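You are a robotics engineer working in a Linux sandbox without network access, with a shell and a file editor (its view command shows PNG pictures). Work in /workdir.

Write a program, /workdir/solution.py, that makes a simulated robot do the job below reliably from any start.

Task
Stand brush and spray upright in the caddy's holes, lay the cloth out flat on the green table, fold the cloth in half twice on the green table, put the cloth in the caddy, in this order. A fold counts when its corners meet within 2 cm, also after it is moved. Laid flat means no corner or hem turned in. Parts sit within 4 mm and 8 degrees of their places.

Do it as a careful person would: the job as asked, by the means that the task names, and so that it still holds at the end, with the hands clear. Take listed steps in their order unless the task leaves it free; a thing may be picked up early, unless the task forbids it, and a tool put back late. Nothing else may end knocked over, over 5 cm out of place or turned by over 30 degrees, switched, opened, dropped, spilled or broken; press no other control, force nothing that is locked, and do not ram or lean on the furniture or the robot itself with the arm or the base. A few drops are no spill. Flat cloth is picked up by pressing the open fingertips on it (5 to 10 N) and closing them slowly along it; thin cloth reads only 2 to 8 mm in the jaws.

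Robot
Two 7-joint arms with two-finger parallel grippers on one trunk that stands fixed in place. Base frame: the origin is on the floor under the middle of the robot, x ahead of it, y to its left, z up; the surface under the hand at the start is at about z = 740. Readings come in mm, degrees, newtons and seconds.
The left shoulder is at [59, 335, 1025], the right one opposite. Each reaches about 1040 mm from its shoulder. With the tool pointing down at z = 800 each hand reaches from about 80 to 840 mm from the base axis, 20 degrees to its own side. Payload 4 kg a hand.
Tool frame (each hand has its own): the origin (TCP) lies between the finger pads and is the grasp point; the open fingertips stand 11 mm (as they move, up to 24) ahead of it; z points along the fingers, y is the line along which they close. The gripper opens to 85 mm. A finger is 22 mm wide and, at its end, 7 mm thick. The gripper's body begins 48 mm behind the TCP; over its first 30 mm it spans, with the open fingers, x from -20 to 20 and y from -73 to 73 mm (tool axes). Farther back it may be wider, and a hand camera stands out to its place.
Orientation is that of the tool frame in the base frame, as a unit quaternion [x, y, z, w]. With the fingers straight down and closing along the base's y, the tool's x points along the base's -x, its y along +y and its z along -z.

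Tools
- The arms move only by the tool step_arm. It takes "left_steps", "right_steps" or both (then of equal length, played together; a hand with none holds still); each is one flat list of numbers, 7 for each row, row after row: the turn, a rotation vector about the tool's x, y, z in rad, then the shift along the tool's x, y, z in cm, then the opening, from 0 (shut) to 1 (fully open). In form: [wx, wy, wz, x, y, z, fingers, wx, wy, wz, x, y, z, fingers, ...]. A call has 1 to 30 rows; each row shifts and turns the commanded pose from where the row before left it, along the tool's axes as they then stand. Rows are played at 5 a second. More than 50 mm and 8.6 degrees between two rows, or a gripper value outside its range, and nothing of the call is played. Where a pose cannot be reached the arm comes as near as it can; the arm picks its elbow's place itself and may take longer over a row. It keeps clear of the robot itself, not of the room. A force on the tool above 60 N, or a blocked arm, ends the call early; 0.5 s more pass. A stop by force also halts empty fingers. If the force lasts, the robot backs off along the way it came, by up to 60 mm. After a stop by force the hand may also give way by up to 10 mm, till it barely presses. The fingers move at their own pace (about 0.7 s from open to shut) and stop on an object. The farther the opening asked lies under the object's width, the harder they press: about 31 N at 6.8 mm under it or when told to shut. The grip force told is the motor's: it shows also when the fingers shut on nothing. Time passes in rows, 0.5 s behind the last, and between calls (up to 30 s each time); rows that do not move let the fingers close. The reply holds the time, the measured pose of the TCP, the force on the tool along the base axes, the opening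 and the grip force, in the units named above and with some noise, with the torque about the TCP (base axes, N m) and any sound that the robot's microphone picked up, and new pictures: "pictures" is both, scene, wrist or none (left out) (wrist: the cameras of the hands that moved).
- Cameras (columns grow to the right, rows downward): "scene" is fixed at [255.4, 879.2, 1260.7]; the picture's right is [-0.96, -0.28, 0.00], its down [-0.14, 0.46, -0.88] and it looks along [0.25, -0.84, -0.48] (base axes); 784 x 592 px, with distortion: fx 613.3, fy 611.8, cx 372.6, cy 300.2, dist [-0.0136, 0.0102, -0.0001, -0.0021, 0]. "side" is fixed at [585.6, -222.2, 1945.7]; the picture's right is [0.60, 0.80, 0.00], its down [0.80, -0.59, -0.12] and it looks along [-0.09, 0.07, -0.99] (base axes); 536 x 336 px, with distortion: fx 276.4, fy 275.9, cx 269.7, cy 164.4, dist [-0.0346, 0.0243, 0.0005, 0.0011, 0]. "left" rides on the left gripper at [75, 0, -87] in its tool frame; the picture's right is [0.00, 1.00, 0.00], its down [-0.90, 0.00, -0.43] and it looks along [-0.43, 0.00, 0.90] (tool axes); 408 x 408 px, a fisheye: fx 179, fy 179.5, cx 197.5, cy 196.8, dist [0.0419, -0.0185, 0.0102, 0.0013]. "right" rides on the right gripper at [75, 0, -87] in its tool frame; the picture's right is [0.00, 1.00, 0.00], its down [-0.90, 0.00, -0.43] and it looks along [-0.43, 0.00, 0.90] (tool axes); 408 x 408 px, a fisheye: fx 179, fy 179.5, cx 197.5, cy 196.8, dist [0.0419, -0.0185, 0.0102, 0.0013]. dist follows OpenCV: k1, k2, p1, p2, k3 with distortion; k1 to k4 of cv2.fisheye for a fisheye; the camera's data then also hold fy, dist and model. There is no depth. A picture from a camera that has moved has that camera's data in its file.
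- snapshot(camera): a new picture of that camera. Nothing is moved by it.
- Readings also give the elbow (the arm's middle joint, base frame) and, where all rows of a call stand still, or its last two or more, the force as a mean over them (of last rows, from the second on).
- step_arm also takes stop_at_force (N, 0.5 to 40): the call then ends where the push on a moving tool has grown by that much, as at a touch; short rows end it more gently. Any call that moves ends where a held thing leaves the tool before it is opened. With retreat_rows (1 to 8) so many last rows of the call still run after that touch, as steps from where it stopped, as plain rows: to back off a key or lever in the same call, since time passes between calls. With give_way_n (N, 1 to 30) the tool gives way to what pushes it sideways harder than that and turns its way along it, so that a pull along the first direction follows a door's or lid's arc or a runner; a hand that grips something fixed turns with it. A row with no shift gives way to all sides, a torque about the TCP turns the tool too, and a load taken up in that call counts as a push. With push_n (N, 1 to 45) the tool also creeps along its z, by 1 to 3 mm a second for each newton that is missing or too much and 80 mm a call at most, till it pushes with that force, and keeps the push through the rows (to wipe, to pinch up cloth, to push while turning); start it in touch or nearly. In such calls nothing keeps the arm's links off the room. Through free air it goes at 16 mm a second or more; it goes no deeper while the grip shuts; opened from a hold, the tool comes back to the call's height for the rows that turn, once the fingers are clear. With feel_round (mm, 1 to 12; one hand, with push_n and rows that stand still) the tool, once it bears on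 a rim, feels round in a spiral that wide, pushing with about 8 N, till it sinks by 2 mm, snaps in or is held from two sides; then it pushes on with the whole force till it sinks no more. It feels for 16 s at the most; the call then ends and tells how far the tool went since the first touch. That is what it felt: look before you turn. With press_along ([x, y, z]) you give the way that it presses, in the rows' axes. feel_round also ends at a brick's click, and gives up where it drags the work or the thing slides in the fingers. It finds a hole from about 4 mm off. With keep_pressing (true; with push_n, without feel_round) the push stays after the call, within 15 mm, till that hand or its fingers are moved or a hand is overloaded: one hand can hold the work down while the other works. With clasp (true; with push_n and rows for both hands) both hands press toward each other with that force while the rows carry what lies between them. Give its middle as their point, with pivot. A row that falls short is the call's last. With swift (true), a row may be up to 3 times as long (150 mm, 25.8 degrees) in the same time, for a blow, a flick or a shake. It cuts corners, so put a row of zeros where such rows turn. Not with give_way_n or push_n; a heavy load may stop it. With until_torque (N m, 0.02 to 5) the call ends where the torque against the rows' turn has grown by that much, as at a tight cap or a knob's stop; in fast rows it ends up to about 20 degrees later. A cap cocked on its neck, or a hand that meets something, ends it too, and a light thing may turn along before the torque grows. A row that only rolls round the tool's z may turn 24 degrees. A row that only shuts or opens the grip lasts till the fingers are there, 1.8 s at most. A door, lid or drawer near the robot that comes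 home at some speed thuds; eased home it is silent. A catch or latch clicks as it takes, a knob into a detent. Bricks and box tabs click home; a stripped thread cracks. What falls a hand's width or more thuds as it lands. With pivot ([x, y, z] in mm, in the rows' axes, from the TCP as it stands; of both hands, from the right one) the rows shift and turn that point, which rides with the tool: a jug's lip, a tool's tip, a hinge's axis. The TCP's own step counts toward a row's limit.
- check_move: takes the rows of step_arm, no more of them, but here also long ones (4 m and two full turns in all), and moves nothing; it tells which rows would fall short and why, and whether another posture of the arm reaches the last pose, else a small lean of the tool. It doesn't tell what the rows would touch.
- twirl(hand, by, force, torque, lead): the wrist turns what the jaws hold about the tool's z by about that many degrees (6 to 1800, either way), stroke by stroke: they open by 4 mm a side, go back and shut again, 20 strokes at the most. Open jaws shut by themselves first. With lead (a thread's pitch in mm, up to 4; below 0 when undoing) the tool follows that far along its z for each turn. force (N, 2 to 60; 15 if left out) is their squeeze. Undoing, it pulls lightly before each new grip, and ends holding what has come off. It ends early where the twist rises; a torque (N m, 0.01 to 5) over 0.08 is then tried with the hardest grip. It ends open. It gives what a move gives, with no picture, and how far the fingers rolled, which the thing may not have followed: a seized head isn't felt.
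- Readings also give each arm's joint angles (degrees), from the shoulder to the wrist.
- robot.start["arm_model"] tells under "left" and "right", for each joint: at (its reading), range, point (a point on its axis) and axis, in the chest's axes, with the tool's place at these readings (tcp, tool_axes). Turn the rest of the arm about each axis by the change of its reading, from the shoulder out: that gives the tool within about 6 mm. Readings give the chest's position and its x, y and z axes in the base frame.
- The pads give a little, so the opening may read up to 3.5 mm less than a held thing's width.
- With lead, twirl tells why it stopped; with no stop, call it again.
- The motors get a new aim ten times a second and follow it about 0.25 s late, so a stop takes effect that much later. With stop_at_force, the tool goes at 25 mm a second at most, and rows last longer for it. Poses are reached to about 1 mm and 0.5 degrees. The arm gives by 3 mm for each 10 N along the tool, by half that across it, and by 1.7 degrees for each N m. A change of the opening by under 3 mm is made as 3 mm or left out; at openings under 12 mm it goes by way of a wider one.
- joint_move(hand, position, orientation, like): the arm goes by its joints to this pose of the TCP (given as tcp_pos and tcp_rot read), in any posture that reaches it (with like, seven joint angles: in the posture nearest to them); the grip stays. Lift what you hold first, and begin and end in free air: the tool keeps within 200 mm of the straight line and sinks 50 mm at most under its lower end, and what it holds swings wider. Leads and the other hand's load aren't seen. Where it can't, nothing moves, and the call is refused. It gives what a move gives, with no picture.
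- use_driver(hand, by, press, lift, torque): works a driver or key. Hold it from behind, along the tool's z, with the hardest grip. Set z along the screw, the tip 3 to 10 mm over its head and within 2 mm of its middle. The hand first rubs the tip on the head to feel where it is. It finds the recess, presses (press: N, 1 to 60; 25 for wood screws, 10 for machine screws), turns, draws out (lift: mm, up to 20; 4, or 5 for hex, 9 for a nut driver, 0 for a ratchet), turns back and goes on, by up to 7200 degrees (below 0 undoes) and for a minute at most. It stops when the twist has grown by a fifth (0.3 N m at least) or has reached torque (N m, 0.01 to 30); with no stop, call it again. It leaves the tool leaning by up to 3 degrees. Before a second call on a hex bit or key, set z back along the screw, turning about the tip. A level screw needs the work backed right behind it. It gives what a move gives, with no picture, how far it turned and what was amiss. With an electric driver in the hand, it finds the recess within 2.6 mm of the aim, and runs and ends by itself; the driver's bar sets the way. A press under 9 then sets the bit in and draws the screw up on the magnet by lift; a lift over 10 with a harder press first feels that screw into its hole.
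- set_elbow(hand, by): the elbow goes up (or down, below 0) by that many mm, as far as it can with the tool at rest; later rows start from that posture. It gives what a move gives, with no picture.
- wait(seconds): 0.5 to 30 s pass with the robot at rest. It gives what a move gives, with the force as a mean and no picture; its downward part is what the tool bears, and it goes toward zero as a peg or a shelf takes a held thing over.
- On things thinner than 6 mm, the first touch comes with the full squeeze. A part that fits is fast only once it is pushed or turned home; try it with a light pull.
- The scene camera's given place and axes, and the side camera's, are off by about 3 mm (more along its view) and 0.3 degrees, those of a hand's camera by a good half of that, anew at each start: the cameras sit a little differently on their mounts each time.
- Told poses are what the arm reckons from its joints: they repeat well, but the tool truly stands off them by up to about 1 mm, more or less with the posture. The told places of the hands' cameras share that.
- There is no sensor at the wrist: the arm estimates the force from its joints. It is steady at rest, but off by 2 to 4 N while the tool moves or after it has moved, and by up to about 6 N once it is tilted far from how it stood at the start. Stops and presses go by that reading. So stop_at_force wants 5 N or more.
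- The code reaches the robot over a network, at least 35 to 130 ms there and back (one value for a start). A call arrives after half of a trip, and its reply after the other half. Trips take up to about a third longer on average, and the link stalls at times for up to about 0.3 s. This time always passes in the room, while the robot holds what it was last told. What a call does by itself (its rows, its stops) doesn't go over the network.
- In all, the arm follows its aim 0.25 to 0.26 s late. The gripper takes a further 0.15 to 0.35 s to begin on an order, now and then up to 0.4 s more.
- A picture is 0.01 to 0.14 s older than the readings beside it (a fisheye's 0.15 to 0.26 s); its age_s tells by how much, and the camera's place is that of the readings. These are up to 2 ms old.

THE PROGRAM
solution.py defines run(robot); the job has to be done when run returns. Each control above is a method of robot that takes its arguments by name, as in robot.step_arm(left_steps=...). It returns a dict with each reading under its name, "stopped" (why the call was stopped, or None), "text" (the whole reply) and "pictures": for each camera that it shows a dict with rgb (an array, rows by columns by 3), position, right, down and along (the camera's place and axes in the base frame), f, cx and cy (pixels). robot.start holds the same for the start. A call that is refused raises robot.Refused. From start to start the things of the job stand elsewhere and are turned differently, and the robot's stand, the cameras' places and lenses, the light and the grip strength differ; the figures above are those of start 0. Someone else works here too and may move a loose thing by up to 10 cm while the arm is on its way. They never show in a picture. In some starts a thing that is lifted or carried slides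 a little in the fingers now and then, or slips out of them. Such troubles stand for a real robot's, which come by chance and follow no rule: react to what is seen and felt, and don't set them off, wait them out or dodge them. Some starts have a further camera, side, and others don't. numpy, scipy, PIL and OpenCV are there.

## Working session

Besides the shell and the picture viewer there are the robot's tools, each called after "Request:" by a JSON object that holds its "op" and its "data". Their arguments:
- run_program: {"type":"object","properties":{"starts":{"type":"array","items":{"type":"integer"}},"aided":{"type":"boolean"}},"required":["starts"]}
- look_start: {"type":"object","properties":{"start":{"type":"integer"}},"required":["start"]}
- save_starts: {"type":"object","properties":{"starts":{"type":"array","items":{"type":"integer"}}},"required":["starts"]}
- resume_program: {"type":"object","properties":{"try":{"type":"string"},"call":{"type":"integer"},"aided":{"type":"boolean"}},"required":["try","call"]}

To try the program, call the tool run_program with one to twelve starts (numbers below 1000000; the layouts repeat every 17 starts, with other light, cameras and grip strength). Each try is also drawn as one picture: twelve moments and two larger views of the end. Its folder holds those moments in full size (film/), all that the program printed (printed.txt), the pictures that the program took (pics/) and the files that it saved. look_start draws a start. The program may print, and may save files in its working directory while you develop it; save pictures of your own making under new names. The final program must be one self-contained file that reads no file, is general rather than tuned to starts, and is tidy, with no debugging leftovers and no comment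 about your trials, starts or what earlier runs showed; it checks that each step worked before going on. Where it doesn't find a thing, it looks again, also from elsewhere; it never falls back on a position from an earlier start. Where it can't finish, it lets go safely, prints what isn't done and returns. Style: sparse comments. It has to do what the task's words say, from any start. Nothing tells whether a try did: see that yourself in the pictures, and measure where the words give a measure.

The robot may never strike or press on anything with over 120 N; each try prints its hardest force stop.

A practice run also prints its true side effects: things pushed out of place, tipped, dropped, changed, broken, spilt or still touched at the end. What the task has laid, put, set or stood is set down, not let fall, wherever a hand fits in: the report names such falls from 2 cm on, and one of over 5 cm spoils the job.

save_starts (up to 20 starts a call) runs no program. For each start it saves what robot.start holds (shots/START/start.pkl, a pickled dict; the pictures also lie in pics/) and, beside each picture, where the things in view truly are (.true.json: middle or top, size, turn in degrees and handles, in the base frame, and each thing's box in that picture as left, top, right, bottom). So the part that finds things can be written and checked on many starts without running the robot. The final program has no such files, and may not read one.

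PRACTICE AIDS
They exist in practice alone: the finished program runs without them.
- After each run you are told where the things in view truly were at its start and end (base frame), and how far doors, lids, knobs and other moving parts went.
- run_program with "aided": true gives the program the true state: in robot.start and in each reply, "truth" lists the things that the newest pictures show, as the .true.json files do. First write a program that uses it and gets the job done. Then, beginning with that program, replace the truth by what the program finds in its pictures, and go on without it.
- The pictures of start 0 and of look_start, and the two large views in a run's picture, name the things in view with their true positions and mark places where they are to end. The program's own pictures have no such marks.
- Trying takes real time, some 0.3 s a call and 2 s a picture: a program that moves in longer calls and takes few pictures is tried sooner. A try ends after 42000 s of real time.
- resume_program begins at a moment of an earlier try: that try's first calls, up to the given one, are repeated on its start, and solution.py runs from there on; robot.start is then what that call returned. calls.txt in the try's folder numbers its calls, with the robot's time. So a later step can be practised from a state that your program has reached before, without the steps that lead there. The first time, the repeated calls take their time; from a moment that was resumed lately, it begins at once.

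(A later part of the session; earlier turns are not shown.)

```bash
cd /workdir/dev; cat cloth.py
```

```text
# ---------------------------------------------------------------- handling the cloth

def jaws(xy, height, a, w):
    """Pose that puts the middle between the fingertips at a place; open fingers are shorter."""
    return to(P(xy, TOP + height + abs(a[1]) / 5) - (TIP - 13 * (w / 85) ** 2.6) * pose_rot(a)[:, 2], a, w)


def anchored(anchor, out, a, w, step=0):
    """Place and angles of jaws with one finger at anchor and the other farther out, lower by step."""
    roll = math.asin(step / (w + 7))
    return anchor + out * (w / 2 + 3.5) * math.cos(roll), vec(a[0], a[1], math.degrees(roll) * np.sign(toward(a[0] + 90) @ out))


class Edge:
    """A stretch of the cloth between both hands."""

    def __init__(self, arms, apart=0):
        left, right = (arms.tip(h)[:2] for h in HANDS)
        self.centre, self.span, self.apart = (left + right) / 2, norm(left - right), apart
        self.line = 90 + wrap(heading(left - right) - 90)
        self.yaws = {h: arms.a[h][0] - self.line for h in HANDS}

    def at(self, centre, height, roll=0, line=90, span=None):
        """Leg that holds it level, the left hand toward line, with the wrists rolled ahead and leaning apart."""
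        d = toward(line)
        return {h: tip_to(h, P(centre + OUT[h] * d * (span or self.span) / 2, TOP + height), self.yaws[h] + line,
                          lean=perp(d) * roll - OUT[h] * d * self.apart) for h in HANDS}

    def lift(self, goal, height, span=None):
        """Legs that raise it and square it up on the way to a place."""
        return [self.at(self.centre + (goal - self.centre) * t, height * share, line=self.line + (90 - self.line) * t,
                        span=self.span + ((span or self.span) - self.span) * min(1, 2 * t))
                for t, share in ((0.03, 0.3), (0.15, 0.85), (0.4, 1), (0.7, 1), (1, 1))]


class ClothHands(Bench):
    camera_error, doubted = None, False

    def shape(self, h, z=1.5):
        cam = self.look(h)
        if h == "left" and self.camera_error is not None:
            cam.p -= self.R[h] @ self.camera_error
        return Shape(cam, (self.near - 40, self.far, self.right, self.left + 40), TOP + z)

    def view(self, h, xy, height=420, yaw=180, z=1.5):
        """The cloth from straight above, by one hand's camera; an idle hand goes out of the way."""
        idle = [k for k in HANDS if not self.holds(k)]
        self.move(*self.rise(idle, 110), {k: self.camera_over(k, xy, height, yaw) if k == h else self.park(k) for k in idle}, REST)
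        return self.shape(h, z)

    def survey(self, at, z):
        for h in HANDS:
            self.untangle(h)
        for elsewhere in (vec(480, self.mid + 200), self.caddy.centre, vec(660, self.mid)):
            for _ in range(2):
                s = self.view("left" if at[1] > -100 else "right", at, z=z)
                if not s.area or (s.whole and norm(s.centre - at) < 130):
                    break
                at = s.centre
            if s.area:
                self.find_caddy([Sight(self.look("right"))], again=True)
                return s
            at = elsewhere
        raise Trouble("the cloth is not to be seen")

    def true_camera(self, s):
        """The same view with the hand turned round tells how far the left camera's pictures are off."""
        turned = self.view("left", s.centre, yaw=0)
        error = (turned.centre - s.centre) / 2 if turned.whole else vec(0, 0)
        log("   camera", -error, "true", s.quad()[0].mean(0) - np.mean(self.robot.cloth["own_corners"], 0)[:2] if self.robot.cloth else "")  #D
        self.camera_error = self.R["left"].T @ P(error * (norm(error) < 8), 0)

    def grip_at(self, h, xy, yaw, pitch=0, then=None, step=180):
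        """Place and angles for a pinch; None where the hand does not get to it."""
        holes = [self.caddy.hole(side) for side in (1, -1)]
        if not self.on_table(xy, 15) or min(norm(xy - p) for p in holes) < 85:
            return None
        yaw = pick_yaw(h, xy, yaw, step, then, INWARD[h], holes)
        ways = (vec(yaw, pitch + p, 0) for p in sorted(range(-15, 16, 5), key=abs))
        return next(((xy, a) for a in ways if in_reach(h, P(xy, TOP), a)), None)

    def approach(self, grips, width, pile=0, seen=None):
        """Bring the open fingertips just over the cloth, unless it has left where it was seen."""
        def at(height):
            return {h: jaws(xy, height, a, width) for h, (xy, a) in grips.items()}
        idle, first = [h for h in HANDS if not self.holds(h)], next(iter(grips))
        self.move(*self.rise(idle, 70), {**{h: self.park(h) for h in idle}, **at(110 if seen else 80)}, REST if seen else at(pile + 22))
        if seen:
            self.doubted = not self.doubted and self.shape(first).beyond(seen, grips[first][0]) > 700
            if self.doubted:
                log("   moved!")  #D
                return False
            self.move(at(pile + 22))
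        self.move({**at(pile + 4), "speed": 100})
        return True

    def shut(self, hands, shift=(0, 0, 3.5)):
        half = vec(*shift) * (0.5, 0.5, 1)
        self.move({h: to(self.p[h] + half) for h in hands}, *([{h: to(w=5) for h in hands}] if K // 4 % 2 else []), {h: to(self.p[h] + shift, w=0) for h in hands})
        # The jaws squeeze from their first touch on, so a wad that gives way is held weakly.
        weak = [h for h in hands if self.holds(h) and self.last[h + "_grasp_force"] < 10]
        if weak:
            log("   weak", *["%.1f:%d" % (self.width(h), self.last[h + "_grasp_force"]) for h in weak])  #D
            self.move({h: to(w=self.width(h) + 4) for h in weak}, {h: to(w=0) for h in weak})
        log("   pinched", *["%.1f:%d" % (self.width(h), self.last[h + "_grasp_force"]) for h in hands])  #D
        return all(map(self.holds, hands))

    def pinch(self, grips, width, pile=0, seen=None):
        """Press the open fingertips on the cloth and close them along it."""
        if not self.approach(grips, width, pile, seen):
            return False
        widths = (width, width, *np.linspace(width, 10 + 0.75 * pile, round(width / 8) + 1))
        self.move(*[{h: to(w=w) for h in grips} for w in widths], push_n=7)
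        return self.shut(grips)

    def unpinch(self, hands, width):
        self.move(*[{h: to(w=w) for h in hands} for w in (0, 0, *np.linspace(12, width, 7))], push_n=5)

    def sweep(self, h, anchor, out, a, widths, push, step=0, seen=None):
        """Press on a packet and open or close the jaws along it, while the finger at anchor stays where it is."""
        spots = [anchored(anchor, out, a, w, step) for w in widths]
        if not self.approach({h: spots[0]}, widths[0], 10, seen):
            return False
        self.move({h: to(), "rows": 4}, push_n=push)
        poses = [jaws(xy, 0, a, w) for (xy, a), w in zip(spots, widths)]
        off = self.p[h] - poses[0]["p"]
        self.move(*[{h: to(t["p"] + off, t["a"], w)} for t, w in zip(poses, [*widths[1:], widths[-1]])], push_n=push)
        return True

    def let_go(self, hands, width=26):
        self.move({h: to(w=width) for h in hands}, {"rows": 2}, {h: to(self.p[h] - self.R[h][:, 2] * 55) for h in hands}, speed=120)

    def put_down(self):
        """Lower whatever the hands hold to the table and let it go."""
        shut = [h for h in HANDS if self.w[h] == 0]
        high = [h for h in shut if self.holds(h) and self.tip(h)[2] > TOP + 30]
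        if high:
            self.move(*self.rise(shut, 110), {h: tip_to(h, vec(480, self.mid + OUT[h] * 90, TOP + 20), self.a[h][0]) for h in high})
        if shut:
            self.let_go(shut)

    def draw(self, edge, path, speed, y=0):
        """Take an edge through places (from the table's near edge, height, roll); tells whether it is still held."""
        if all(map(self.holds, HANDS)):
            self.move(*[edge.at(vec(self.near + x, self.mid + y), *pose) for x, *pose in path], speed=speed)
        return all(map(self.holds, HANDS))

    def comb_place(self, h):
        return vec(self.near - 60, self.mid + OUT[h] * 140)

    @staticmethod
    def comb(hang, roll=0):
        """A path that draws a hanging hem over the table's near edge, so that no corner lands pointing ahead."""
        return [(-62, hang + 20, roll), (-60, hang + 2, roll), (-25, hang - 42, roll), (60, hang - 53, roll)]


class Unfolding(ClothHands):
    tried, relaid = (), 0
    last_held, strokes = vec(1, 0), ()

    def reach_in(self, h, point, aim, back, w=None):
        """Pose of a nearly level hand, camera below, that stands back from a point."""
        yaw = INWARD[h] + OUT[h] * aim
        a = leaned(yaw, toward(yaw) * 76)
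        return to(point - back * pose_rot(a)[:, 2], a, w)

    def sight_tip(self, h, top, height):
        """Find the lowest corner of the hanging cloth from two sides."""
        views = []
        for _ in range(4):
            self.move({h: self.reach_in(h, P(top, height + 50), (-25, 15)[len(views)], 125, 85)}, REST)
            cam = self.look(h)
            tips = hanging_tips(cam, top)
            was, height = height, np.clip(tips[0][2] if tips else height + 90, TOP + 100, top[2] - 170)
            if tips and height < was + 45:
                views.append((cam.p, tips))
            if len(views) == 2:
                return lowest_tip(views, top), height
        return None, height

    def catch_corner(self, h):
        """Let the cloth hang from hand h and take its lowest corner with the other hand."""
        f, here = other(h), self.tip(h)
        top, height = vec(520, self.mid + (25 if h == "left" else -15), TOP + 520), TOP + 170
        legs = [{h: tip_to(h, top, INWARD[h]), f: self.reach_in(f, P(top, height + 50), -25, 125, 85)}, {"rows": 3}]
        if here[2] < TOP + 300:
            over = here if here[1] < self.mid - 170 else (here + top) / 2
            legs.insert(0, {h: tip_to(h, P(over, TOP + 350), (self.a[h][0] + INWARD[h]) / 2),
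                            f: to(vec(480, self.mid + OUT[f] * 270, TOP + 270), (INWARD[f], 0, 0), 85)})
        self.move(*legs)
        for back in (8, -4, -4):
            if not self.holds(h):
                break
            tip, height = self.sight_tip(f, top, height)
            note(self, "hang")  #D
            log("   tip", tip)  #D
            if tip is not None:
                grip = tip + unit(top - tip) * 27
                self.move({f: self.reach_in(f, grip, 5, 80)}, {f: self.reach_in(f, grip, 5, back), "speed": 120}, {f: to(w=0)})
                if self.holds(f):
                    return self.holds(h)
                self.move({f: to(w=85)}, {"rows": 1}, {f: self.reach_in(f, grip, 5, 125)})
        return False

    def stretch(self, edge, centre, height, most):
        """Move the hands apart till the edge is taut, and take that for its span."""
        self.move(edge.at(centre, height, span=most), stop_at_force=5, speed=25)
        edge.span = Edge(self).span - 5
        log("   taut", edge.span, "of", most)  #D

    def lay_doubled(self, h):
        """From a point in hand h and the corner below it, lay the cloth down doubled, so that a side corner shows."""
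        f, edge = other(h), Edge(self)
        edge.yaws = {k: INWARD[k] - 90 for k in HANDS}
        span, middle = norm(self.tip(h) - self.p[f]), (self.tip(h) + self.tip(f)) / 2
        start, end = vec(720, self.mid + 10), vec(max(345, self.near + 60), self.mid + 10)
        legs = []
        for t in (1 / 3, 2 / 3):
            c, d = middle + (P(start, TOP + 290) - middle) * t, rot((1, 0, 0), -OUT[h] * 90 * t) @ UP * (span - 35) / 2
            legs.append({h: tip_to(h, c + d, INWARD[h]), f: tip_to(f, c - d, INWARD[f], lean=toward(INWARD[f]) * 76 * (1 - t))})
        self.move(*legs, edge.at(start, 290, span=span - 25))
        if all(map(self.holds, HANDS)):
            self.stretch(edge, start, 290, span + 15)
            self.move(*[edge.at(start + (end - start) * t, z) for t, z in ((0.2, 256), (0.53, 147), (0.86, 41), (1, 6))], speed=200)
        return self.holds(f) and self.tip(f)[2] < TOP + 20

    def lay_flat(self, way, span=None):
        """Lift the two held corners with the hem taut between them, and lay the cloth out behind them."""
        edge, end = Edge(self), max(325 - self.near, 85)
        start = vec(self.near + (60 if way > 0 else end + 395), self.mid)
        self.move(*edge.lift(start, 315, span or SIDE - 80), {"rows": 2})
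        if span:
            edge.span = span
        elif all(map(self.holds, HANDS)):
            self.stretch(edge, start, 315, SIDE - 40)
        if way > 0:
            path = self.comb(278) + [(190, 175), (290, 70), (340, 26)]
        else:
            path = [(end + x, z) for x, z in ((390, 285), (305, 258), (175, 160), (55, 65), (0, 26))]
        # The hem hangs below the fingers: a step back lays it down pointing outward.
        self.draw(edge, path, 200)
        self.draw(edge, [(path[-1][0] - 28 * way, 4)], 80)
        self.last_held, self.strokes = vec(way, 0), ()

    def corner_grip(self, s, h, tip, inward, then=None):
        depth = next((d for d in range(28, 58, 2) if s.footing(tip + inward * d, heading(inward), 40) > 0.7), 58)
        return self.grip_at(h, tip + inward * depth, heading(inward), then=then)

    def side_corner(self, s, h):
        """The corner at the end of the hem that runs from hand h."""
        here, k = self.tip(h)[:2], int(h == "right")
        corners = [q for q in s.corners if q.seen and 65 < q.angle < 108 and 205 < norm(here - q.tip) < SIDE + 5
                   and q.tip[0] > here[0] + 100 and q.sides[k] @ unit(here - q.tip) > 0.9]
        return max(corners, key=lambda q: OUT[h] * heading(q.tip - here), default=None)

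    def unfold(self, h):
        """With some of the cloth in hand h, work toward two neighbouring corners and lay it out by them."""
        for _ in range(4):
            f = other(h)
            if not self.catch_corner(h):
                return
            if norm(self.tip(h) - self.p[f]) < 290:
                self.move({h: to(w=40)}, {"rows": 2}, {h: self.park(h)})
            elif self.lay_doubled(h):
                self.let_go([h], 30)
                s = self.view(h, vec(self.tip(f)[0] + 150, self.mid + OUT[h] * 20), 330, 180 + OUT[h] * 45)
                corner = self.side_corner(s, f)
                grip = corner and self.corner_grip(s, h, corner.tip, corner.inward, then=(self.comb_place(h), OUT[h] * 50))
                note(self, "tent", s, [grip] if grip else [])  #D
                if grip and self.pinch({h: grip}, 40):
                    return self.lay_flat(1)
                if grip:
                    self.let_go([h])
            else:
                return
            h = f

    def hem_grips(self, s):
        """Grips just inside two sound corners with a whole hem between them, the way to lay and the span."""
        if self.relaid > 3 or s.area < 0.62 * SIDE ** 2:
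            return None
        found = []
        for p, q in ((p, q) for p in s.corners for q in s.corners if min(p.worth, q.worth) > 0.4):
            d, length = unit(q.tip - p.tip), norm(q.tip - p.tip)
            if not SIDE - 32 < length < SIDE + 12 or p.sides[0] @ d < 0.95 or q.sides[1] @ d > -0.95:
                continue
            way = 1 if d[1] > -0.2 else -1
            line, grips = 90 + wrap(heading(d * way) - 90), {}
            for h, c, along, across in (("right" if way > 0 else "left", p, *p.sides), ("left" if way > 0 else "right", q, *q.sides[::-1])):
                later = self.comb_place(h) if way > 0 else vec(340, self.mid + OUT[h] * 140)
                grips[h] = self.grip_at(h, c.tip + along * 14 + across * 30, line, then=(later, 90 - line))
            if all(grips.values()):
                worth = p.worth * q.worth + 0.1 * way + 0.2 * perp(d) @ self.last_held - max(0, SIDE - 4 - length) / 60
                found.append((worth, grips, way, np.clip(length, SIDE - 8, SIDE) - 28))
        return max(found, key=lambda x: x[0])[1:] if found else None

    def any_grip(self, s):
        """A hand and its grip on the most promising corner of the outline."""
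        found = []
        spots = [(q.tip, q.inward, q.worth + 0.1 * q.seen + norm(q.tip - s.centre) / 500) for q in s.corners]
        for tip, inward, worth in spots + [(s.centre + (28, 0), vec(-1, 0), -0.5)]:
            for h in HANDS:
                grip = self.corner_grip(s, h, tip, inward)
                if grip and abs(self.caddy.room(grip[0]) + 2) > 40:
                    again = sum(norm(grip[0] - xy) < 25 for xy in self.tried)
                    found.append((worth - norm(grip[0] - SHOULDER[h]) / 3000 - 0.5 * again, h, grip))
        if not found:
            raise Trouble("the cloth is out of reach")
        return max(found, key=lambda x: x[0])[1:]

    def open_out(self, s):
        hem = self.hem_grips(s)
        self.relaid = self.relaid + 1 if hem else 0
        if hem:
            note(self, "relay%d" % hem[1], s, hem[0].values())  #D
            if self.pinch(hem[0], 40):
                self.lay_flat(*hem[1:])
        else:
            h, grip = self.any_grip(s)
            self.tried += (grip[0],)
            note(self, "first", s, [grip])  #D
            if self.pinch({h: grip}, 40, 10 * (self.caddy.room(grip[0]) < 0)):
                self.unfold(h)


class Smoothing(Unfolding):
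    def free_for_finger(self, xy):
        return self.on_table(xy, 12) and self.caddy.room(xy) > 28 and all(norm(xy - self.caddy.hole(k)) > 85 for k in (1, -1))

    def pick_stroke(self, s):
        """Where to hold, and from where to where to wipe, to take the most slack out of a spread cloth."""
        if s.area < 0.62 * SIDE ** 2 or len(self.strokes) > 7:
            return None
        lines = [(end, out, start + out * 25, SIDE - norm(end - start)) for end, out, start in s.chords()]
        ears = [(end, out, end - out * 240, 2.5 * missing) for end, out, missing in s.blunt_corners() if missing > 6]
        turned_in = max(line[3] for line in lines) > 75 or any(ear[3] > 30 for ear in ears)
        found = []
        for end, out, hold, slack in lines + [ear for ear in ears if self.relaid and ear[3] < 50]:
            before = [was for at, way, was in self.strokes if abs(way @ out) > 0.9 and abs((end - at) @ perp(out)) < 60]
            in_vain = before and slack > before[-1] - 6
            turned_in |= bool(in_vain and slack > 25)
            beyond = max((k for k in range(0, int(min(slack, 90)) + 1, 2) if self.free_for_finger(end + out * k)), default=0)
            if slack > 13 and beyond > slack / 2 and self.free_for_finger(hold) and not in_vain:
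                worth = slack + 12 * out @ self.last_held + norm(end - s.centre) / 5
                found.append((worth, hold, end - out * 8, end + out * beyond, slack))
        if found and not (turned_in and self.hem_grips(s)):
            return max(found, key=lambda x: x[0])[1:]

    def smooth(self, hold, start, end, slack):
        """One hand holds the cloth down while the other's fingertips wipe outward over the hem."""
        out, holes = unit(end - start), [self.caddy.hole(side) for side in (1, -1)]
        self.strokes += ((end, out, slack),)
        h = "left" if heading(start) > heading(hold) else "right"
        spots = {h: start, other(h): hold}
        yaws = {k: pick_yaw(k, xy, heading(out) + 90, now=self.a[k][0], shun=holes) for k, xy in spots.items()}

        def at(height):
            return {k: tip_to(k, P(xy, TOP + height), yaws[k], 0) for k, xy in spots.items()}
        self.move(*self.rise(HANDS, 90), at(110), at(24), {**at(6), "speed": 100})
        if all(norm(self.tip(k) - P(xy, TOP + 6)) < 10 for k, xy in spots.items()):
            self.move({other(h): to(), "rows": 3}, push_n=15, keep_pressing=True)
            self.move({h: to(), "rows": 3}, {h: tip_to(h, P(end, TOP + 6), yaws[h])}, push_n=6, speed=80)
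        self.move({h: to(self.p[h] + UP * 20)}, *self.rise(HANDS, 70), {k: to(w=40) for k in HANDS})


class Folding(ClothHands):
    facing, patted, misses = 0, False, 0

    def halve(self, s):
        """Pinch both ends of the middle line, lift the cloth till it hangs doubled and lay it down so."""
        ends = max(s.middle_lines(), key=lambda ends: ends[0][1] - ends[1][1])
        d = unit(ends[0] - ends[1])
        # The upper layer is left a little short, as the second fold fans it outward.
        grips = {h: self.grip_at(h, s.rim(p + 2 * perp(d), -OUT[h] * d) - OUT[h] * d * 13, heading(d), then=(self.comb_place(h), 90 - heading(d)))
                 for h, p in zip(HANDS, ends)}
        note(self, "halve", s, [g for g in grips.values() if g])  #D
        if not all(grips.values()):
            return self.open_out(s)
        if self.pinch(grips, 40, 0, s):
            edge = Edge(self)
            self.move(*edge.lift(vec(self.near + 40, self.mid), 175))
            self.draw(edge, self.comb(142, 18) + [(150, 45, 25), (240, 12, 30)], 140)

    def quarter(self, s):
        ends = max(s.middle_lines(), key=lambda ends: ends[0][0] - ends[1][0])
        d = unit(ends[0] - ends[1])
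        grips = {h: self.grip_at(h, s.rim(p, -OUT[h] * d) - OUT[h] * d * 17, heading(d) + 180, -12 * OUT[h], step=360)
                 for h, p in zip(HANDS, ends)}
        note(self, "quarter", s, [g for g in grips.values() if g])  #D
        if not all(grips.values()):
            return self.open_out(s)
        if not self.pinch(grips, 64, 3, s):
            return
        self.misses += 1
        if self.misses < 3 and not all(3.2 < self.width(h) < 6.5 for h in HANDS):
            return self.unpinch(HANDS, 64)
        edge = Edge(self, 12)
        self.move(edge.at(edge.centre, 120, line=edge.line), *edge.lift(vec(self.near + 60, self.mid + 20), 170)[1:], speed=180)
        peek(self, "q hung")  #D
        self.draw(edge, self.comb(130, 22) + [(120, 42, 38), (180, 18, 45)], 130, 20)
        self.facing, self.patted, self.misses = 0, False, 0

    def pat(self, s, h="right"):
        """Stroke the packet's layers out along both hems toward its open corner."""
        corners = s.quad()[0]
        k = np.argmax(corners @ toward(self.facing + 225))
        note(self, "pat", s)  #D
        for start, beside, first in ((corners[k - 3], corners[k - 1], 16), (corners[k - 1], corners[k - 3], 35)):
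            out, line = unit(corners[k] - start), start + unit(beside - corners[k]) * 24
            for anchor in (line + out * first, line + out * (norm(corners[k] - start) - 96)):
                grip = self.grip_at(h, anchor + out * 28, heading(out) + 90)
                if grip:
                    self.sweep(h, anchor, out, grip[1], np.linspace(12, 85, 11), (4, 7)[K // 2 % 2])
                    self.move({h: to(self.p[h] + UP * 25)}, speed=120)
                    peek(self, "stroked")  #D
        self.patted = True

    def stow(self, s, h="right"):
        """Take the packet by its last fold, let it hang and lay it into the tray from the tray's left wall on."""
        fold, back = max(s.middle_lines(), key=lambda ends: (ends[0] - ends[1]) @ toward(self.facing))
        d, caddy = unit(fold - back), self.caddy
        V = (K + self.stows) % 2  #D
        width = (64, 80)[V]
        anchor = s.rim(fold, -d) - d * (width - 11)
        grip = self.grip_at(h, anchor + d * 25, heading(d) + 270, step=360)
        note(self, "stow%d" % V, s, [grip] if grip else [])  #D
        if not grip:
            return self.open_out(s)
        if not self.sweep(h, anchor, d, grip[1], np.linspace(width, 14, width // 5), 6, 5.5, s):
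            return
        peek(self, "swept", h)  #D
        if not self.shut([h], P(-4 * d, (3.5, 0)[V])) or self.width(h) < 3.4:
            return
        peek(self, "shut", h)  #D

        def over(left, height, roll=0):
            return {h: tip_to(h, P(caddy.at(6, left), TOP + height), caddy.yaw + 180, lean=toward(caddy.yaw + 90) * roll)}
        self.move({h: to(self.p[h] + P(-15 * d, 70))}, {h: to(self.p[h] + P(-55 * d, 165))}, over(135, 175), speed=150)
        peek(self, "hung")  #D
        if self.holds(h):
            self.move(over(130, 152), over(92, 141), over(52, 123, 8), over(7, 88, 18), over(-28, 48, 28), over(-47, 20, 35), speed=130)
            self.facing, self.patted = caddy.yaw - 90, False
            self.stows += 1  #D
```

```bash
cd /workdir/dev; cat job.py xb.py xc.py x9.py; cat ../mx.sh ../sx.sh ../b3.py
```

```text
# ---------------------------------------------------------------- the job

class Job(ItemWork, Smoothing, Folding):
    STEPS = ("stand the brush in the caddy", "stand the spray in the caddy", "lay the cloth out flat",
             "fold the cloth in half", "fold the cloth a second time", "put the cloth in the caddy")
    done = 0
    cap, stows = 400, 0  #D

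    def stage(self, s):
        """How many of the cloth's four steps its outline bears out."""
        corners, stray = s.quad()
        sides = np.sort(np.linalg.norm(corners - np.roll(corners, 1, 0), axis=1))
        skew = abs(norm(corners[0] - corners[2]) - norm(corners[1] - corners[3]))
        tc = np.array(self.robot.cloth["own_corners"]) if self.robot.cloth else np.zeros((4, 3))  #D
        gaps = np.sort([norm(tc[i] - tc[j]) for i in range(4) for j in range(i)]).round()  #D
        log("   stage? area %.3f stray %.1f skew %.1f whole %s" % (s.area / SIDE ** 2, stray, skew, s.whole), sides, "gaps", gaps, "open", self.robot.cloth and self.robot.cloth["lies_open"])  #D
        if not s.whole:
            return 0
        if s.area > 0.6 * SIDE ** 2: log("   slack", [round(SIDE - norm(p - q)) for p, _, q in s.chords()[::2]], [round(b[2]) for b in s.blunt_corners()])  #D
        if s.area > 0.925 * SIDE ** 2 and stray < 14 and skew < 30:
            shortest = min(norm(end - start) for end, _, start in s.chords())
            return int(shortest > SIDE - 18 - self.relaid and all(missing < 6 for *_, missing in s.blunt_corners()))
        if sides[0] > 132 and sides[1] < 167 and SIDE - 18 < sides[2] and sides[3] < SIDE + 12 and stray < 14:
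            return 2
        if sides[0] > 135 and sides[3] < 175 and stray < 20:
            return 4 if all(self.caddy.room(p) < 0 for p in corners) else 3
        return 0

    def stand_items(self):
        self.raise_elbows()
        self.find_fixtures()
        self.places = {item: self.locate(item) for item in (BRUSH, SPRAY)}
        sights = self.sights
        for item in self.places:
            self.sights = sights
            self.stand_in_hole(item)
            self.done += 1

    def do_cloth(self, stage=0):
        at = vec(480, self.mid + 120 * (not stage))
        for _ in range(90):
            s = self.survey(at, (1.5, 3, 6, 10)[min(stage, 3)])
            seen = self.stage(s)
            stage = seen if seen <= stage + 1 else 0
            self.done, at, stroke = 2 + stage, s.centre, self.pick_stroke(s)
            if self.robot.t > self.cap + 250 * (stage > 0) or (stage < 3 and self.stows):  #D
                note(self, "end%d" % stage, s)  #D
                raise Trouble("cap")  #D
            if stroke:
                note(self, "wipe", s, lines=[stroke[:3]])  #D
                log("   stroke", "%d@%d" % (stroke[3], heading(stroke[2] - stroke[1])))  #D
                self.smooth(*stroke)
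                stage = 0
            elif stage == 1 and self.camera_error is None and at[1] > -100:
                self.true_camera(s)
            elif stage > 2 and not self.patted:
                self.pat(s)
            elif stage == 4 and self.stows < 2:  #D
                self.stow(s)  #D
                self.put_down()  #D
            elif stage == 4:
                note(self, "end4", s)  #D
                return
            else:
                (self.open_out, self.halve, self.quarter, self.stow)[stage](s)
                self.put_down()
                at = (vec(self.near + 270, self.mid), vec(self.near + 180, self.mid), vec(self.near + 130, self.mid + 20), self.caddy.centre)[stage]
        raise Trouble("the cloth would not take its shape")

    def check_items(self):
        """Look at the caddy once more, and stand anew what has left its hole."""
        self.sights = [Sight(self.look("right"))]
        for item in (BRUSH, SPRAY):
            for turn in range(4):
                if self.find_caddy(self.sights) and self.in_hole(item, self.sights):
                    break
                self.look_around(turn)
            else:
                self.stand_in_hole(item)

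    def clear_hands(self):
        self.put_down()
        self.move(*self.rise(HANDS, 200), {h: self.park(h) for h in HANDS})


def run(robot):
    robot = Spy(robot)  #D
    job = Job(robot)
    try:
        job.stand_items()
        job.do_cloth()
        job.check_items()
    except (Trouble, robot.Refused) as trouble:
        log("TROUBLE", trouble)  #D
        print(f"Stopped, as {trouble}. Not done: {'; '.join(Job.STEPS[job.done:]) or 'the last check'}.")
    try:
        job.clear_hands()
    except robot.Refused as refusal:
        print(f"The hands are not clear: {refusal}")
    log("end real", _time.time() - _T0, "t", robot.t, "done", job.done)  #D


class X(Job):
    def setup(self, tb):
        self.near, self.far, self.right, self.left = tb[0] - 345, tb[0] + 345, tb[1] - 440, tb[1] + 440
        self.caddy = Caddy(tb[0] - 190, tb[1] - 290, 0)
        self.mid = max(0, self.caddy.centre[1] + 107.5 + 215)
        self.tiles = []

    def tc(self):
        return np.array(self.robot.cloth["own_corners"], float)

    def by_place(self):
        """near-right, far-right, far-left, near-left"""
        c = self.tc()
        m = c.mean(0)
        return c[np.argsort([heading(p - m) for p in c])]

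    def close_up(self, tag, hands=HANDS, scene=None):
        for h in hands:
            cam = self.look(h)
            u, v = cam.project(self.tip(h)).astype(int)
            im = cv2.resize(cv2.getRectSubPix(cam.rgb, (150, 120), (float(u), float(v - 15))), None, fx=1.6, fy=1.6, interpolation=cv2.INTER_CUBIC)
            cv2.putText(im, tag + " " + h[0], (2, 12), 0, 0.45, (255, 255, 0), 1)
            self.tiles.append(im)
        if scene is not None:
            cam = self.look("scene")
            u, v = cam.project(scene)
            im = cv2.resize(cv2.getRectSubPix(cam.rgb, (300, 240), (float(u), float(v))), (240, 192), interpolation=cv2.INTER_AREA)
            cv2.putText(im, tag, (2, 12), 0, 0.45, (255, 255, 0), 1)
            self.tiles.append(im)
        c = self.tc()
        log("--", tag, "t", self.robot.t, "open", self.robot.cloth["lies_open"], "top", self.robot.cloth["top_z"], c.astype(int).tolist(),
            *[f"{h[0]}: w{self.width(h)} rel{min((p - self.tip(h) for p in c), key=norm)}" for h in hands])
        self.save()

    def plan(self, tag, xy, z=1.5, h="left"):
        s = self.view(h, vec(*xy), z=z)
        c = self.tc()
        im = s.image.astype(np.uint8).copy()
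        for p in c:
            cv2.drawMarker(im, tuple(int(x) for x in (p[:2] - s.origin)[::-1]), (255, 0, 0), cv2.MARKER_CROSS, 5)
        im = cv2.getRectSubPix(im, (480, 384), tuple(float(x) for x in (s.centre - s.origin)[::-1]))[::-1, ::-1].copy()
        cv2.putText(im, tag, (2, 12), 0, 0.45, (255, 255, 0), 1)
        self.plans = getattr(self, "plans", []) + [im]
        log("-- PLAN", tag, "t", self.robot.t, "open", self.robot.cloth["lies_open"], "top", self.robot.cloth["top_z"], c.astype(int).tolist())
        self.stage(s)
        self.save()
        return s

    def save(self):
        for name, tiles, n in (("close", self.tiles, 6), ("plans", getattr(self, "plans", []), 3)):
            if tiles:
                t = tiles + [np.zeros_like(tiles[0])] * (-len(tiles) % min(n, len(tiles)))
                cv2.imwrite(name + ".png", np.vstack([np.hstack(t[k:k + n]) for k in range(0, len(t), n)])[..., ::-1])

    def pinch2(self, grips, push=7, last=8, lift=3.5, approach=70, pile=0):
        """grips: hand -> (xy, angles, width)"""
        def at(height):
            return {h: to(P(xy, TOP + height) - (TIP - 13 * (w / 85) ** 2.6) * pose_rot(a)[:, 2], a, w) for h, (xy, a, w) in grips.items()}
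        idle = [h for h in HANDS if not self.holds(h)]
        self.move(*self.rise(idle, approach - 10), {**{h: self.park(h) for h in idle}, **at(approach)}, at(20 + pile), {**at(4 + pile), "speed": 100})
        n = round(max(g[2] for g in grips.values()) / 8) + 1
        self.move(*[{h: to(w=g[2] + (last - g[2]) * t) for h, g in grips.items()} for t in (0, 0, *np.linspace(0, 1, n))], push_n=push)

    def shut(self, hands, lift=3.5):
        self.move({h: to(self.p[h] + UP * lift) for h in hands}, {h: to(w=0) for h in hands})

    def hem(self, ends, inward, depth, width, inset=14, yaws=None, pitch=None):
        d = unit(ends["left"] - ends["right"])
        yaws = yaws or {h: INWARD[h] + heading(d) - 90 for h in HANDS}
        return {h: (ends[h] - OUT[h] * d * inset + inward * depth, vec(yaws[h], (pitch or {}).get(h, 0), 0), width) for h in HANDS}

    def pair(self, pts, height, yaws, lean=0):
        d = unit(pts["left"] - pts["right"])
        return {h: tip_to(h, P(pts[h], TOP + height), yaws[h], lean=-OUT[h] * d * lean) for h in HANDS}

    def release(self, w=34):
        self.move({h: to(w=w) for h in HANDS}, {"rows": 2}, {h: to(self.p[h] + UP * 30) for h in HANDS}, REST, speed=100)

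    def fold_over(self, grips, goals, path, lean=0, speed=130):
        yaws = {h: grips[h][1][0] for h in HANDS}
        self.move(*[self.pair({h: grips[h][0] + (goals[h] - grips[h][0]) * t for h in HANDS}, z, yaws, lean) for t, z in path], speed=speed)

    def abreast2(self, x, span, height, yaws, apart=0, roll=0, y=None, line=90):
        d = toward(line)
        c = vec(x, self.mid if y is None else y)
        return {h: tip_to(h, P(c + OUT[h] * d * span / 2, TOP + height), yaws[h], lean=-OUT[h] * d * apart + perp(d) * roll) for h in HANDS}

    def withdraw(self, hands, w=26):
        self.move({h: to(w=w) for h in hands}, {"rows": 2}, {h: to(self.p[h] - self.R[h][:, 2] * 50) for h in hands}, REST, speed=100)

    def quad4(self, s):
        q = s.quad()[0]
        return q[np.argsort([heading(p - s.centre) for p in q])]


class Y(X):
    names = None

    def rel(self, tag):
        self.robot.snapshot(camera="scene")
        c = self.tc()
        g = max(norm(a - b) for a in c for b in c)
        log("--", tag, "t", self.robot.t, "gap %.0f" % g, "top", self.robot.cloth["top_z"], [(round((p[:2] - self.C) @ self.u), round((p[:2] - self.C) @ self.v), round(p[2] - TOP)) for p in c])

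    def frame(self, s, facing=0):
        q = s.quad()[0]
        k = np.argmax(q @ toward(facing + 225))
        self.C, self.u, self.v = q[k], unit(q[k] - q[k - 3]), unit(q[k] - q[k - 1])
        if self.u @ toward(facing) > -0.5:
            self.u, self.v = self.v, self.u
        log("-- frame", self.C, self.u * 100, self.v * 100)

    def uv(self, a, b):
        return self.C + self.u * a + self.v * b

    def nudge(self, h, start, end, push=5):
        yaw = pick_yaw(h, start, heading(end - start) + 90, now=self.a[h][0])
        at = lambda xy, z: {h: tip_to(h, P(xy, TOP + z), yaw, 0)}
        self.move(*self.rise([h], 45), at(start, 30), {**at(start, 4), "speed": 100})
        self.move({h: to(), "rows": 3}, at(end, 4), {"rows": 1}, push_n=push, speed=30)
        log("--   ended", (self.tip(h)[:2] - self.C) @ self.u, (self.tip(h)[:2] - self.C) @ self.v, self.tip(h)[2] - TOP)
        self.rel("pushed")
        self.move({h: to(self.p[h] + UP * 30 + P(unit(start - end) * 4, 0))}, speed=100)

    def zoom(self, tag, h, yaw, pitch=0, back=40):
        a = vec(yaw, pitch, 0)
        R = pose_rot(a)
        self.move({h: to(P(self.uv(-10, -10), TOP) - R @ vec(25, 0, 24 + back), a, 85)}, REST)
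        cam = self.look(h)
        u, v = cam.project(P(self.uv(-15, -15), TOP + 3))
        im = cv2.resize(cv2.getRectSubPix(cam.rgb, (120, 96), (float(u), float(v))), None, fx=4, fy=4, interpolation=cv2.INTER_CUBIC)
        for p in self.tc():
            x = (cam.project(p) - (u, v)) * 4 + (240, 192)
            cv2.circle(im, (int(x[0]), int(x[1])), 2, (255, 0, 0), -1)
        cv2.putText(im, tag, (2, 12), 0, 0.45, (255, 255, 0), 1)
        self.plans = getattr(self, "plans", []) + [np.clip(im, 0, 255).astype(np.uint8)]
        self.save()

    def side(self, tag, h, point, yaw, lean=70, back=45, zoom=3):
        a = leaned(yaw, toward(yaw) * lean) if lean > 0 else vec(yaw, lean, 0)
        R = pose_rot(a)
        self.move({h: to(point - R @ vec(25, 0, 24 + back), a, 85)}, REST)
        cam = self.look(h)
        u, v = cam.project(point)
        im = cv2.resize(cv2.getRectSubPix(cam.rgb, (480 // zoom, 384 // zoom), (float(u), float(v))), None, fx=zoom, fy=zoom, interpolation=cv2.INTER_CUBIC)
        cv2.putText(im, tag, (2, 12), 0, 0.45, (255, 255, 0), 1)
        self.plans = getattr(self, "plans", []) + [np.clip(im, 0, 255).astype(np.uint8)]
        self.save()

    def peep(self, tag, h, point, zoom=3):
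        cam = self.look(h)
        u, v = cam.project(point)
        im = cv2.resize(cv2.getRectSubPix(cam.rgb, (480 // zoom, 384 // zoom), (float(u), float(v))), None, fx=zoom, fy=zoom, interpolation=cv2.INTER_CUBIC)
        cv2.putText(im, tag, (2, 12), 0, 0.45, (255, 255, 0), 1)
        self.plans = getattr(self, "plans", []) + [np.clip(im, 0, 255).astype(np.uint8)]
        self.save()


def run(robot):
    robot = Spy(robot)
    j = Y(robot)
    j.setup((535, -40))
    s = j.shape("left", 6)
    j.frame(s)
    j.rel("start")
    fold, back = max(s.middle_lines(), key=lambda ends: (ends[0] - ends[1]) @ toward(0))
    d = unit(fold - back)
    rim = s.rim(fold, -d)
    log("-- rim", rim)
    # the left hand watches from the +y side, camera low
    a = leaned(270, toward(270) * 62)
    watch = to(P(rim + vec(-20, 150), TOP + 125), a, 85)
    j.move({"left": to(P(rim + vec(-20, 170), TOP + 200), (270, 0, 0))}, {"left": watch}, REST)
    spot = P(rim - d * 20, TOP + 10)
    j.peep("free", "left", spot)
    h = "right"
    anchor = rim - d * 40
    a = vec(heading(d) + 90, 0, 0)
    spots = [anchored(anchor, d, a, w, st) for w, st in zip(np.linspace(54, 14, 9), (3.5, 3.5, 3, 2.5, 2, 1.5, 1, 0.5, 0))]
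    widths = np.linspace(54, 14, 9)
    at = lambda z: {h: jaws(spots[0][0], z, spots[0][1], 54)}
    j.move(at(80), at(30), {**at(14), "speed": 100})
    j.move({h: to(), "rows": 4}, push_n=8)
    j.peep("pressed", "left", spot); j.peep("pressed", h, spot)
    poses = [jaws(xy, 0, a, w) for (xy, a), w in zip(spots, widths)]
    off = j.p[h] - poses[0]["p"]
    log("-- off", off)
    j.move(*[{h: to(t["p"] + off, t["a"], w)} for t, w in zip(poses, [*widths[1:], widths[-1]])], push_n=8)
    j.rel("swept")
    j.peep("swept", "left", spot); j.peep("swept", h, spot)
    j.shut([h], P(-4 * d, 0))
    j.rel("shut")
    j.peep("shut", h, spot)
#!/bin/sh
cd /workdir; ./mk.sh base.py motion.py geom.py shape.py see.py hang.py dbg.py hands.py items.py cloth.py job.py xb.py "$@"
#!/bin/sh
cd /workdir; d=$(ls -d runs/* | tail -1); date; echo $d; grep -v '^  #' $d/log.txt | cut -c1-230; grep '^  #' $d/log.txt | grep -i 'stopped\|short' | cut -c1-30,200-500; cp $d/close.png $d/plans.png /tmp/ 2>/dev/null
import sys,re,glob
for f in sorted(glob.glob(f'/workdir/runs/{sys.argv[1]}_start*/log.txt'),key=lambda f:int(f.split('start')[1].split('/')[0])):
    k=f.split('start')[1].split('/')[0]
    if len(sys.argv)>2 and k not in sys.argv[2:]: continue
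    out=[]; on=False
    for l in open(f):
        l=l.strip()
        if l.startswith('stage?'):
            on=True
            m=re.match(r'stage\? area (\S+) stray (\S+) skew (\S+) whole (\S+) \[(.*)\] gaps \[(.*)\] open (\S+)',l)
            a=float(m.group(1)); g=[round(float(x)) for x in m.group(6).split()]
            out.append('\n A%.2f'%a+('' if a<0.2 else ' st%.0f'%float(m.group(2)))+(' sk%.0f'%float(m.group(3)) if float(m.group(3))>18 and a>0.9 else '')+(' %s'%[round(float(x)) for x in m.group(5).split()] if 0.23<a<0.6 else '')+(' gaps%s'%(g if g[-1]<90 else g[:2]) if g[1]<45 and a>0.2 else '')+('' if m.group(4)=='True' else ' NOTWHOLE'))
        elif not on: continue
        elif l.startswith('slack'):
            a,b=re.findall(r'\[(.*?)\]',l); a=a.replace(',','').split(); b=[int(x) for x in b.split(',')]
            out.append(','.join(a[:3])+'|'+','.join(a[3:])+(' B%d'%max(b) if max(b)>5 else ''))
        elif l.startswith('=='):
            p=l.split(); out.append(f"{p[1]}{p[2]}" + (f"#{p[3][5:]}" if p[2] not in('hang','hung','wipe') else ''))
        elif l.startswith('#'):
            m=re.search(r'j\[[^\]]*\] ([a-zA-Z].*)$',l)
            if "'like'" in l: out.append('JM')
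            if m:
                t=m.group(1)
                if 'goes on pressing' in t or 'keeps pressing' in t: continue
                out.append('' if 'changed by as much' in t else '!'+l.split()[0]+('LOST' if 'left the tool' in t else ' '+re.sub(r'approached as far as the arm can|hand out of reach|\(1 is at[^)]*\)','',t)[:80]))
        elif l.startswith('area'): pass
        elif l.startswith('tip'): out.append('' if '[' in l else 'NOTIP')
        elif l.startswith('pinched'): out.append('w'+'/'.join(l.split()[1:]))
        elif l.startswith('peek'):
            import numpy as np, json
            c=np.array(json.loads(re.search(r'\[\[.*\]\]',l).group(0))); g=sorted(round(float(np.linalg.norm(c[i]-c[j]))) for i in range(4) for j in range(i))
            out.append('<%s %d>'%(''.join(re.match(r'peek (\D+)',l).group(1).split())[:5],g[-1]))
        elif l.startswith('taut'): out.append('t%.0f'%float(l.split()[1]))
        else: out.append(l.replace('stroke ','')[:90])
    print('##',k,' '.join(x for x in out if x).replace(' \n','\n'))
```

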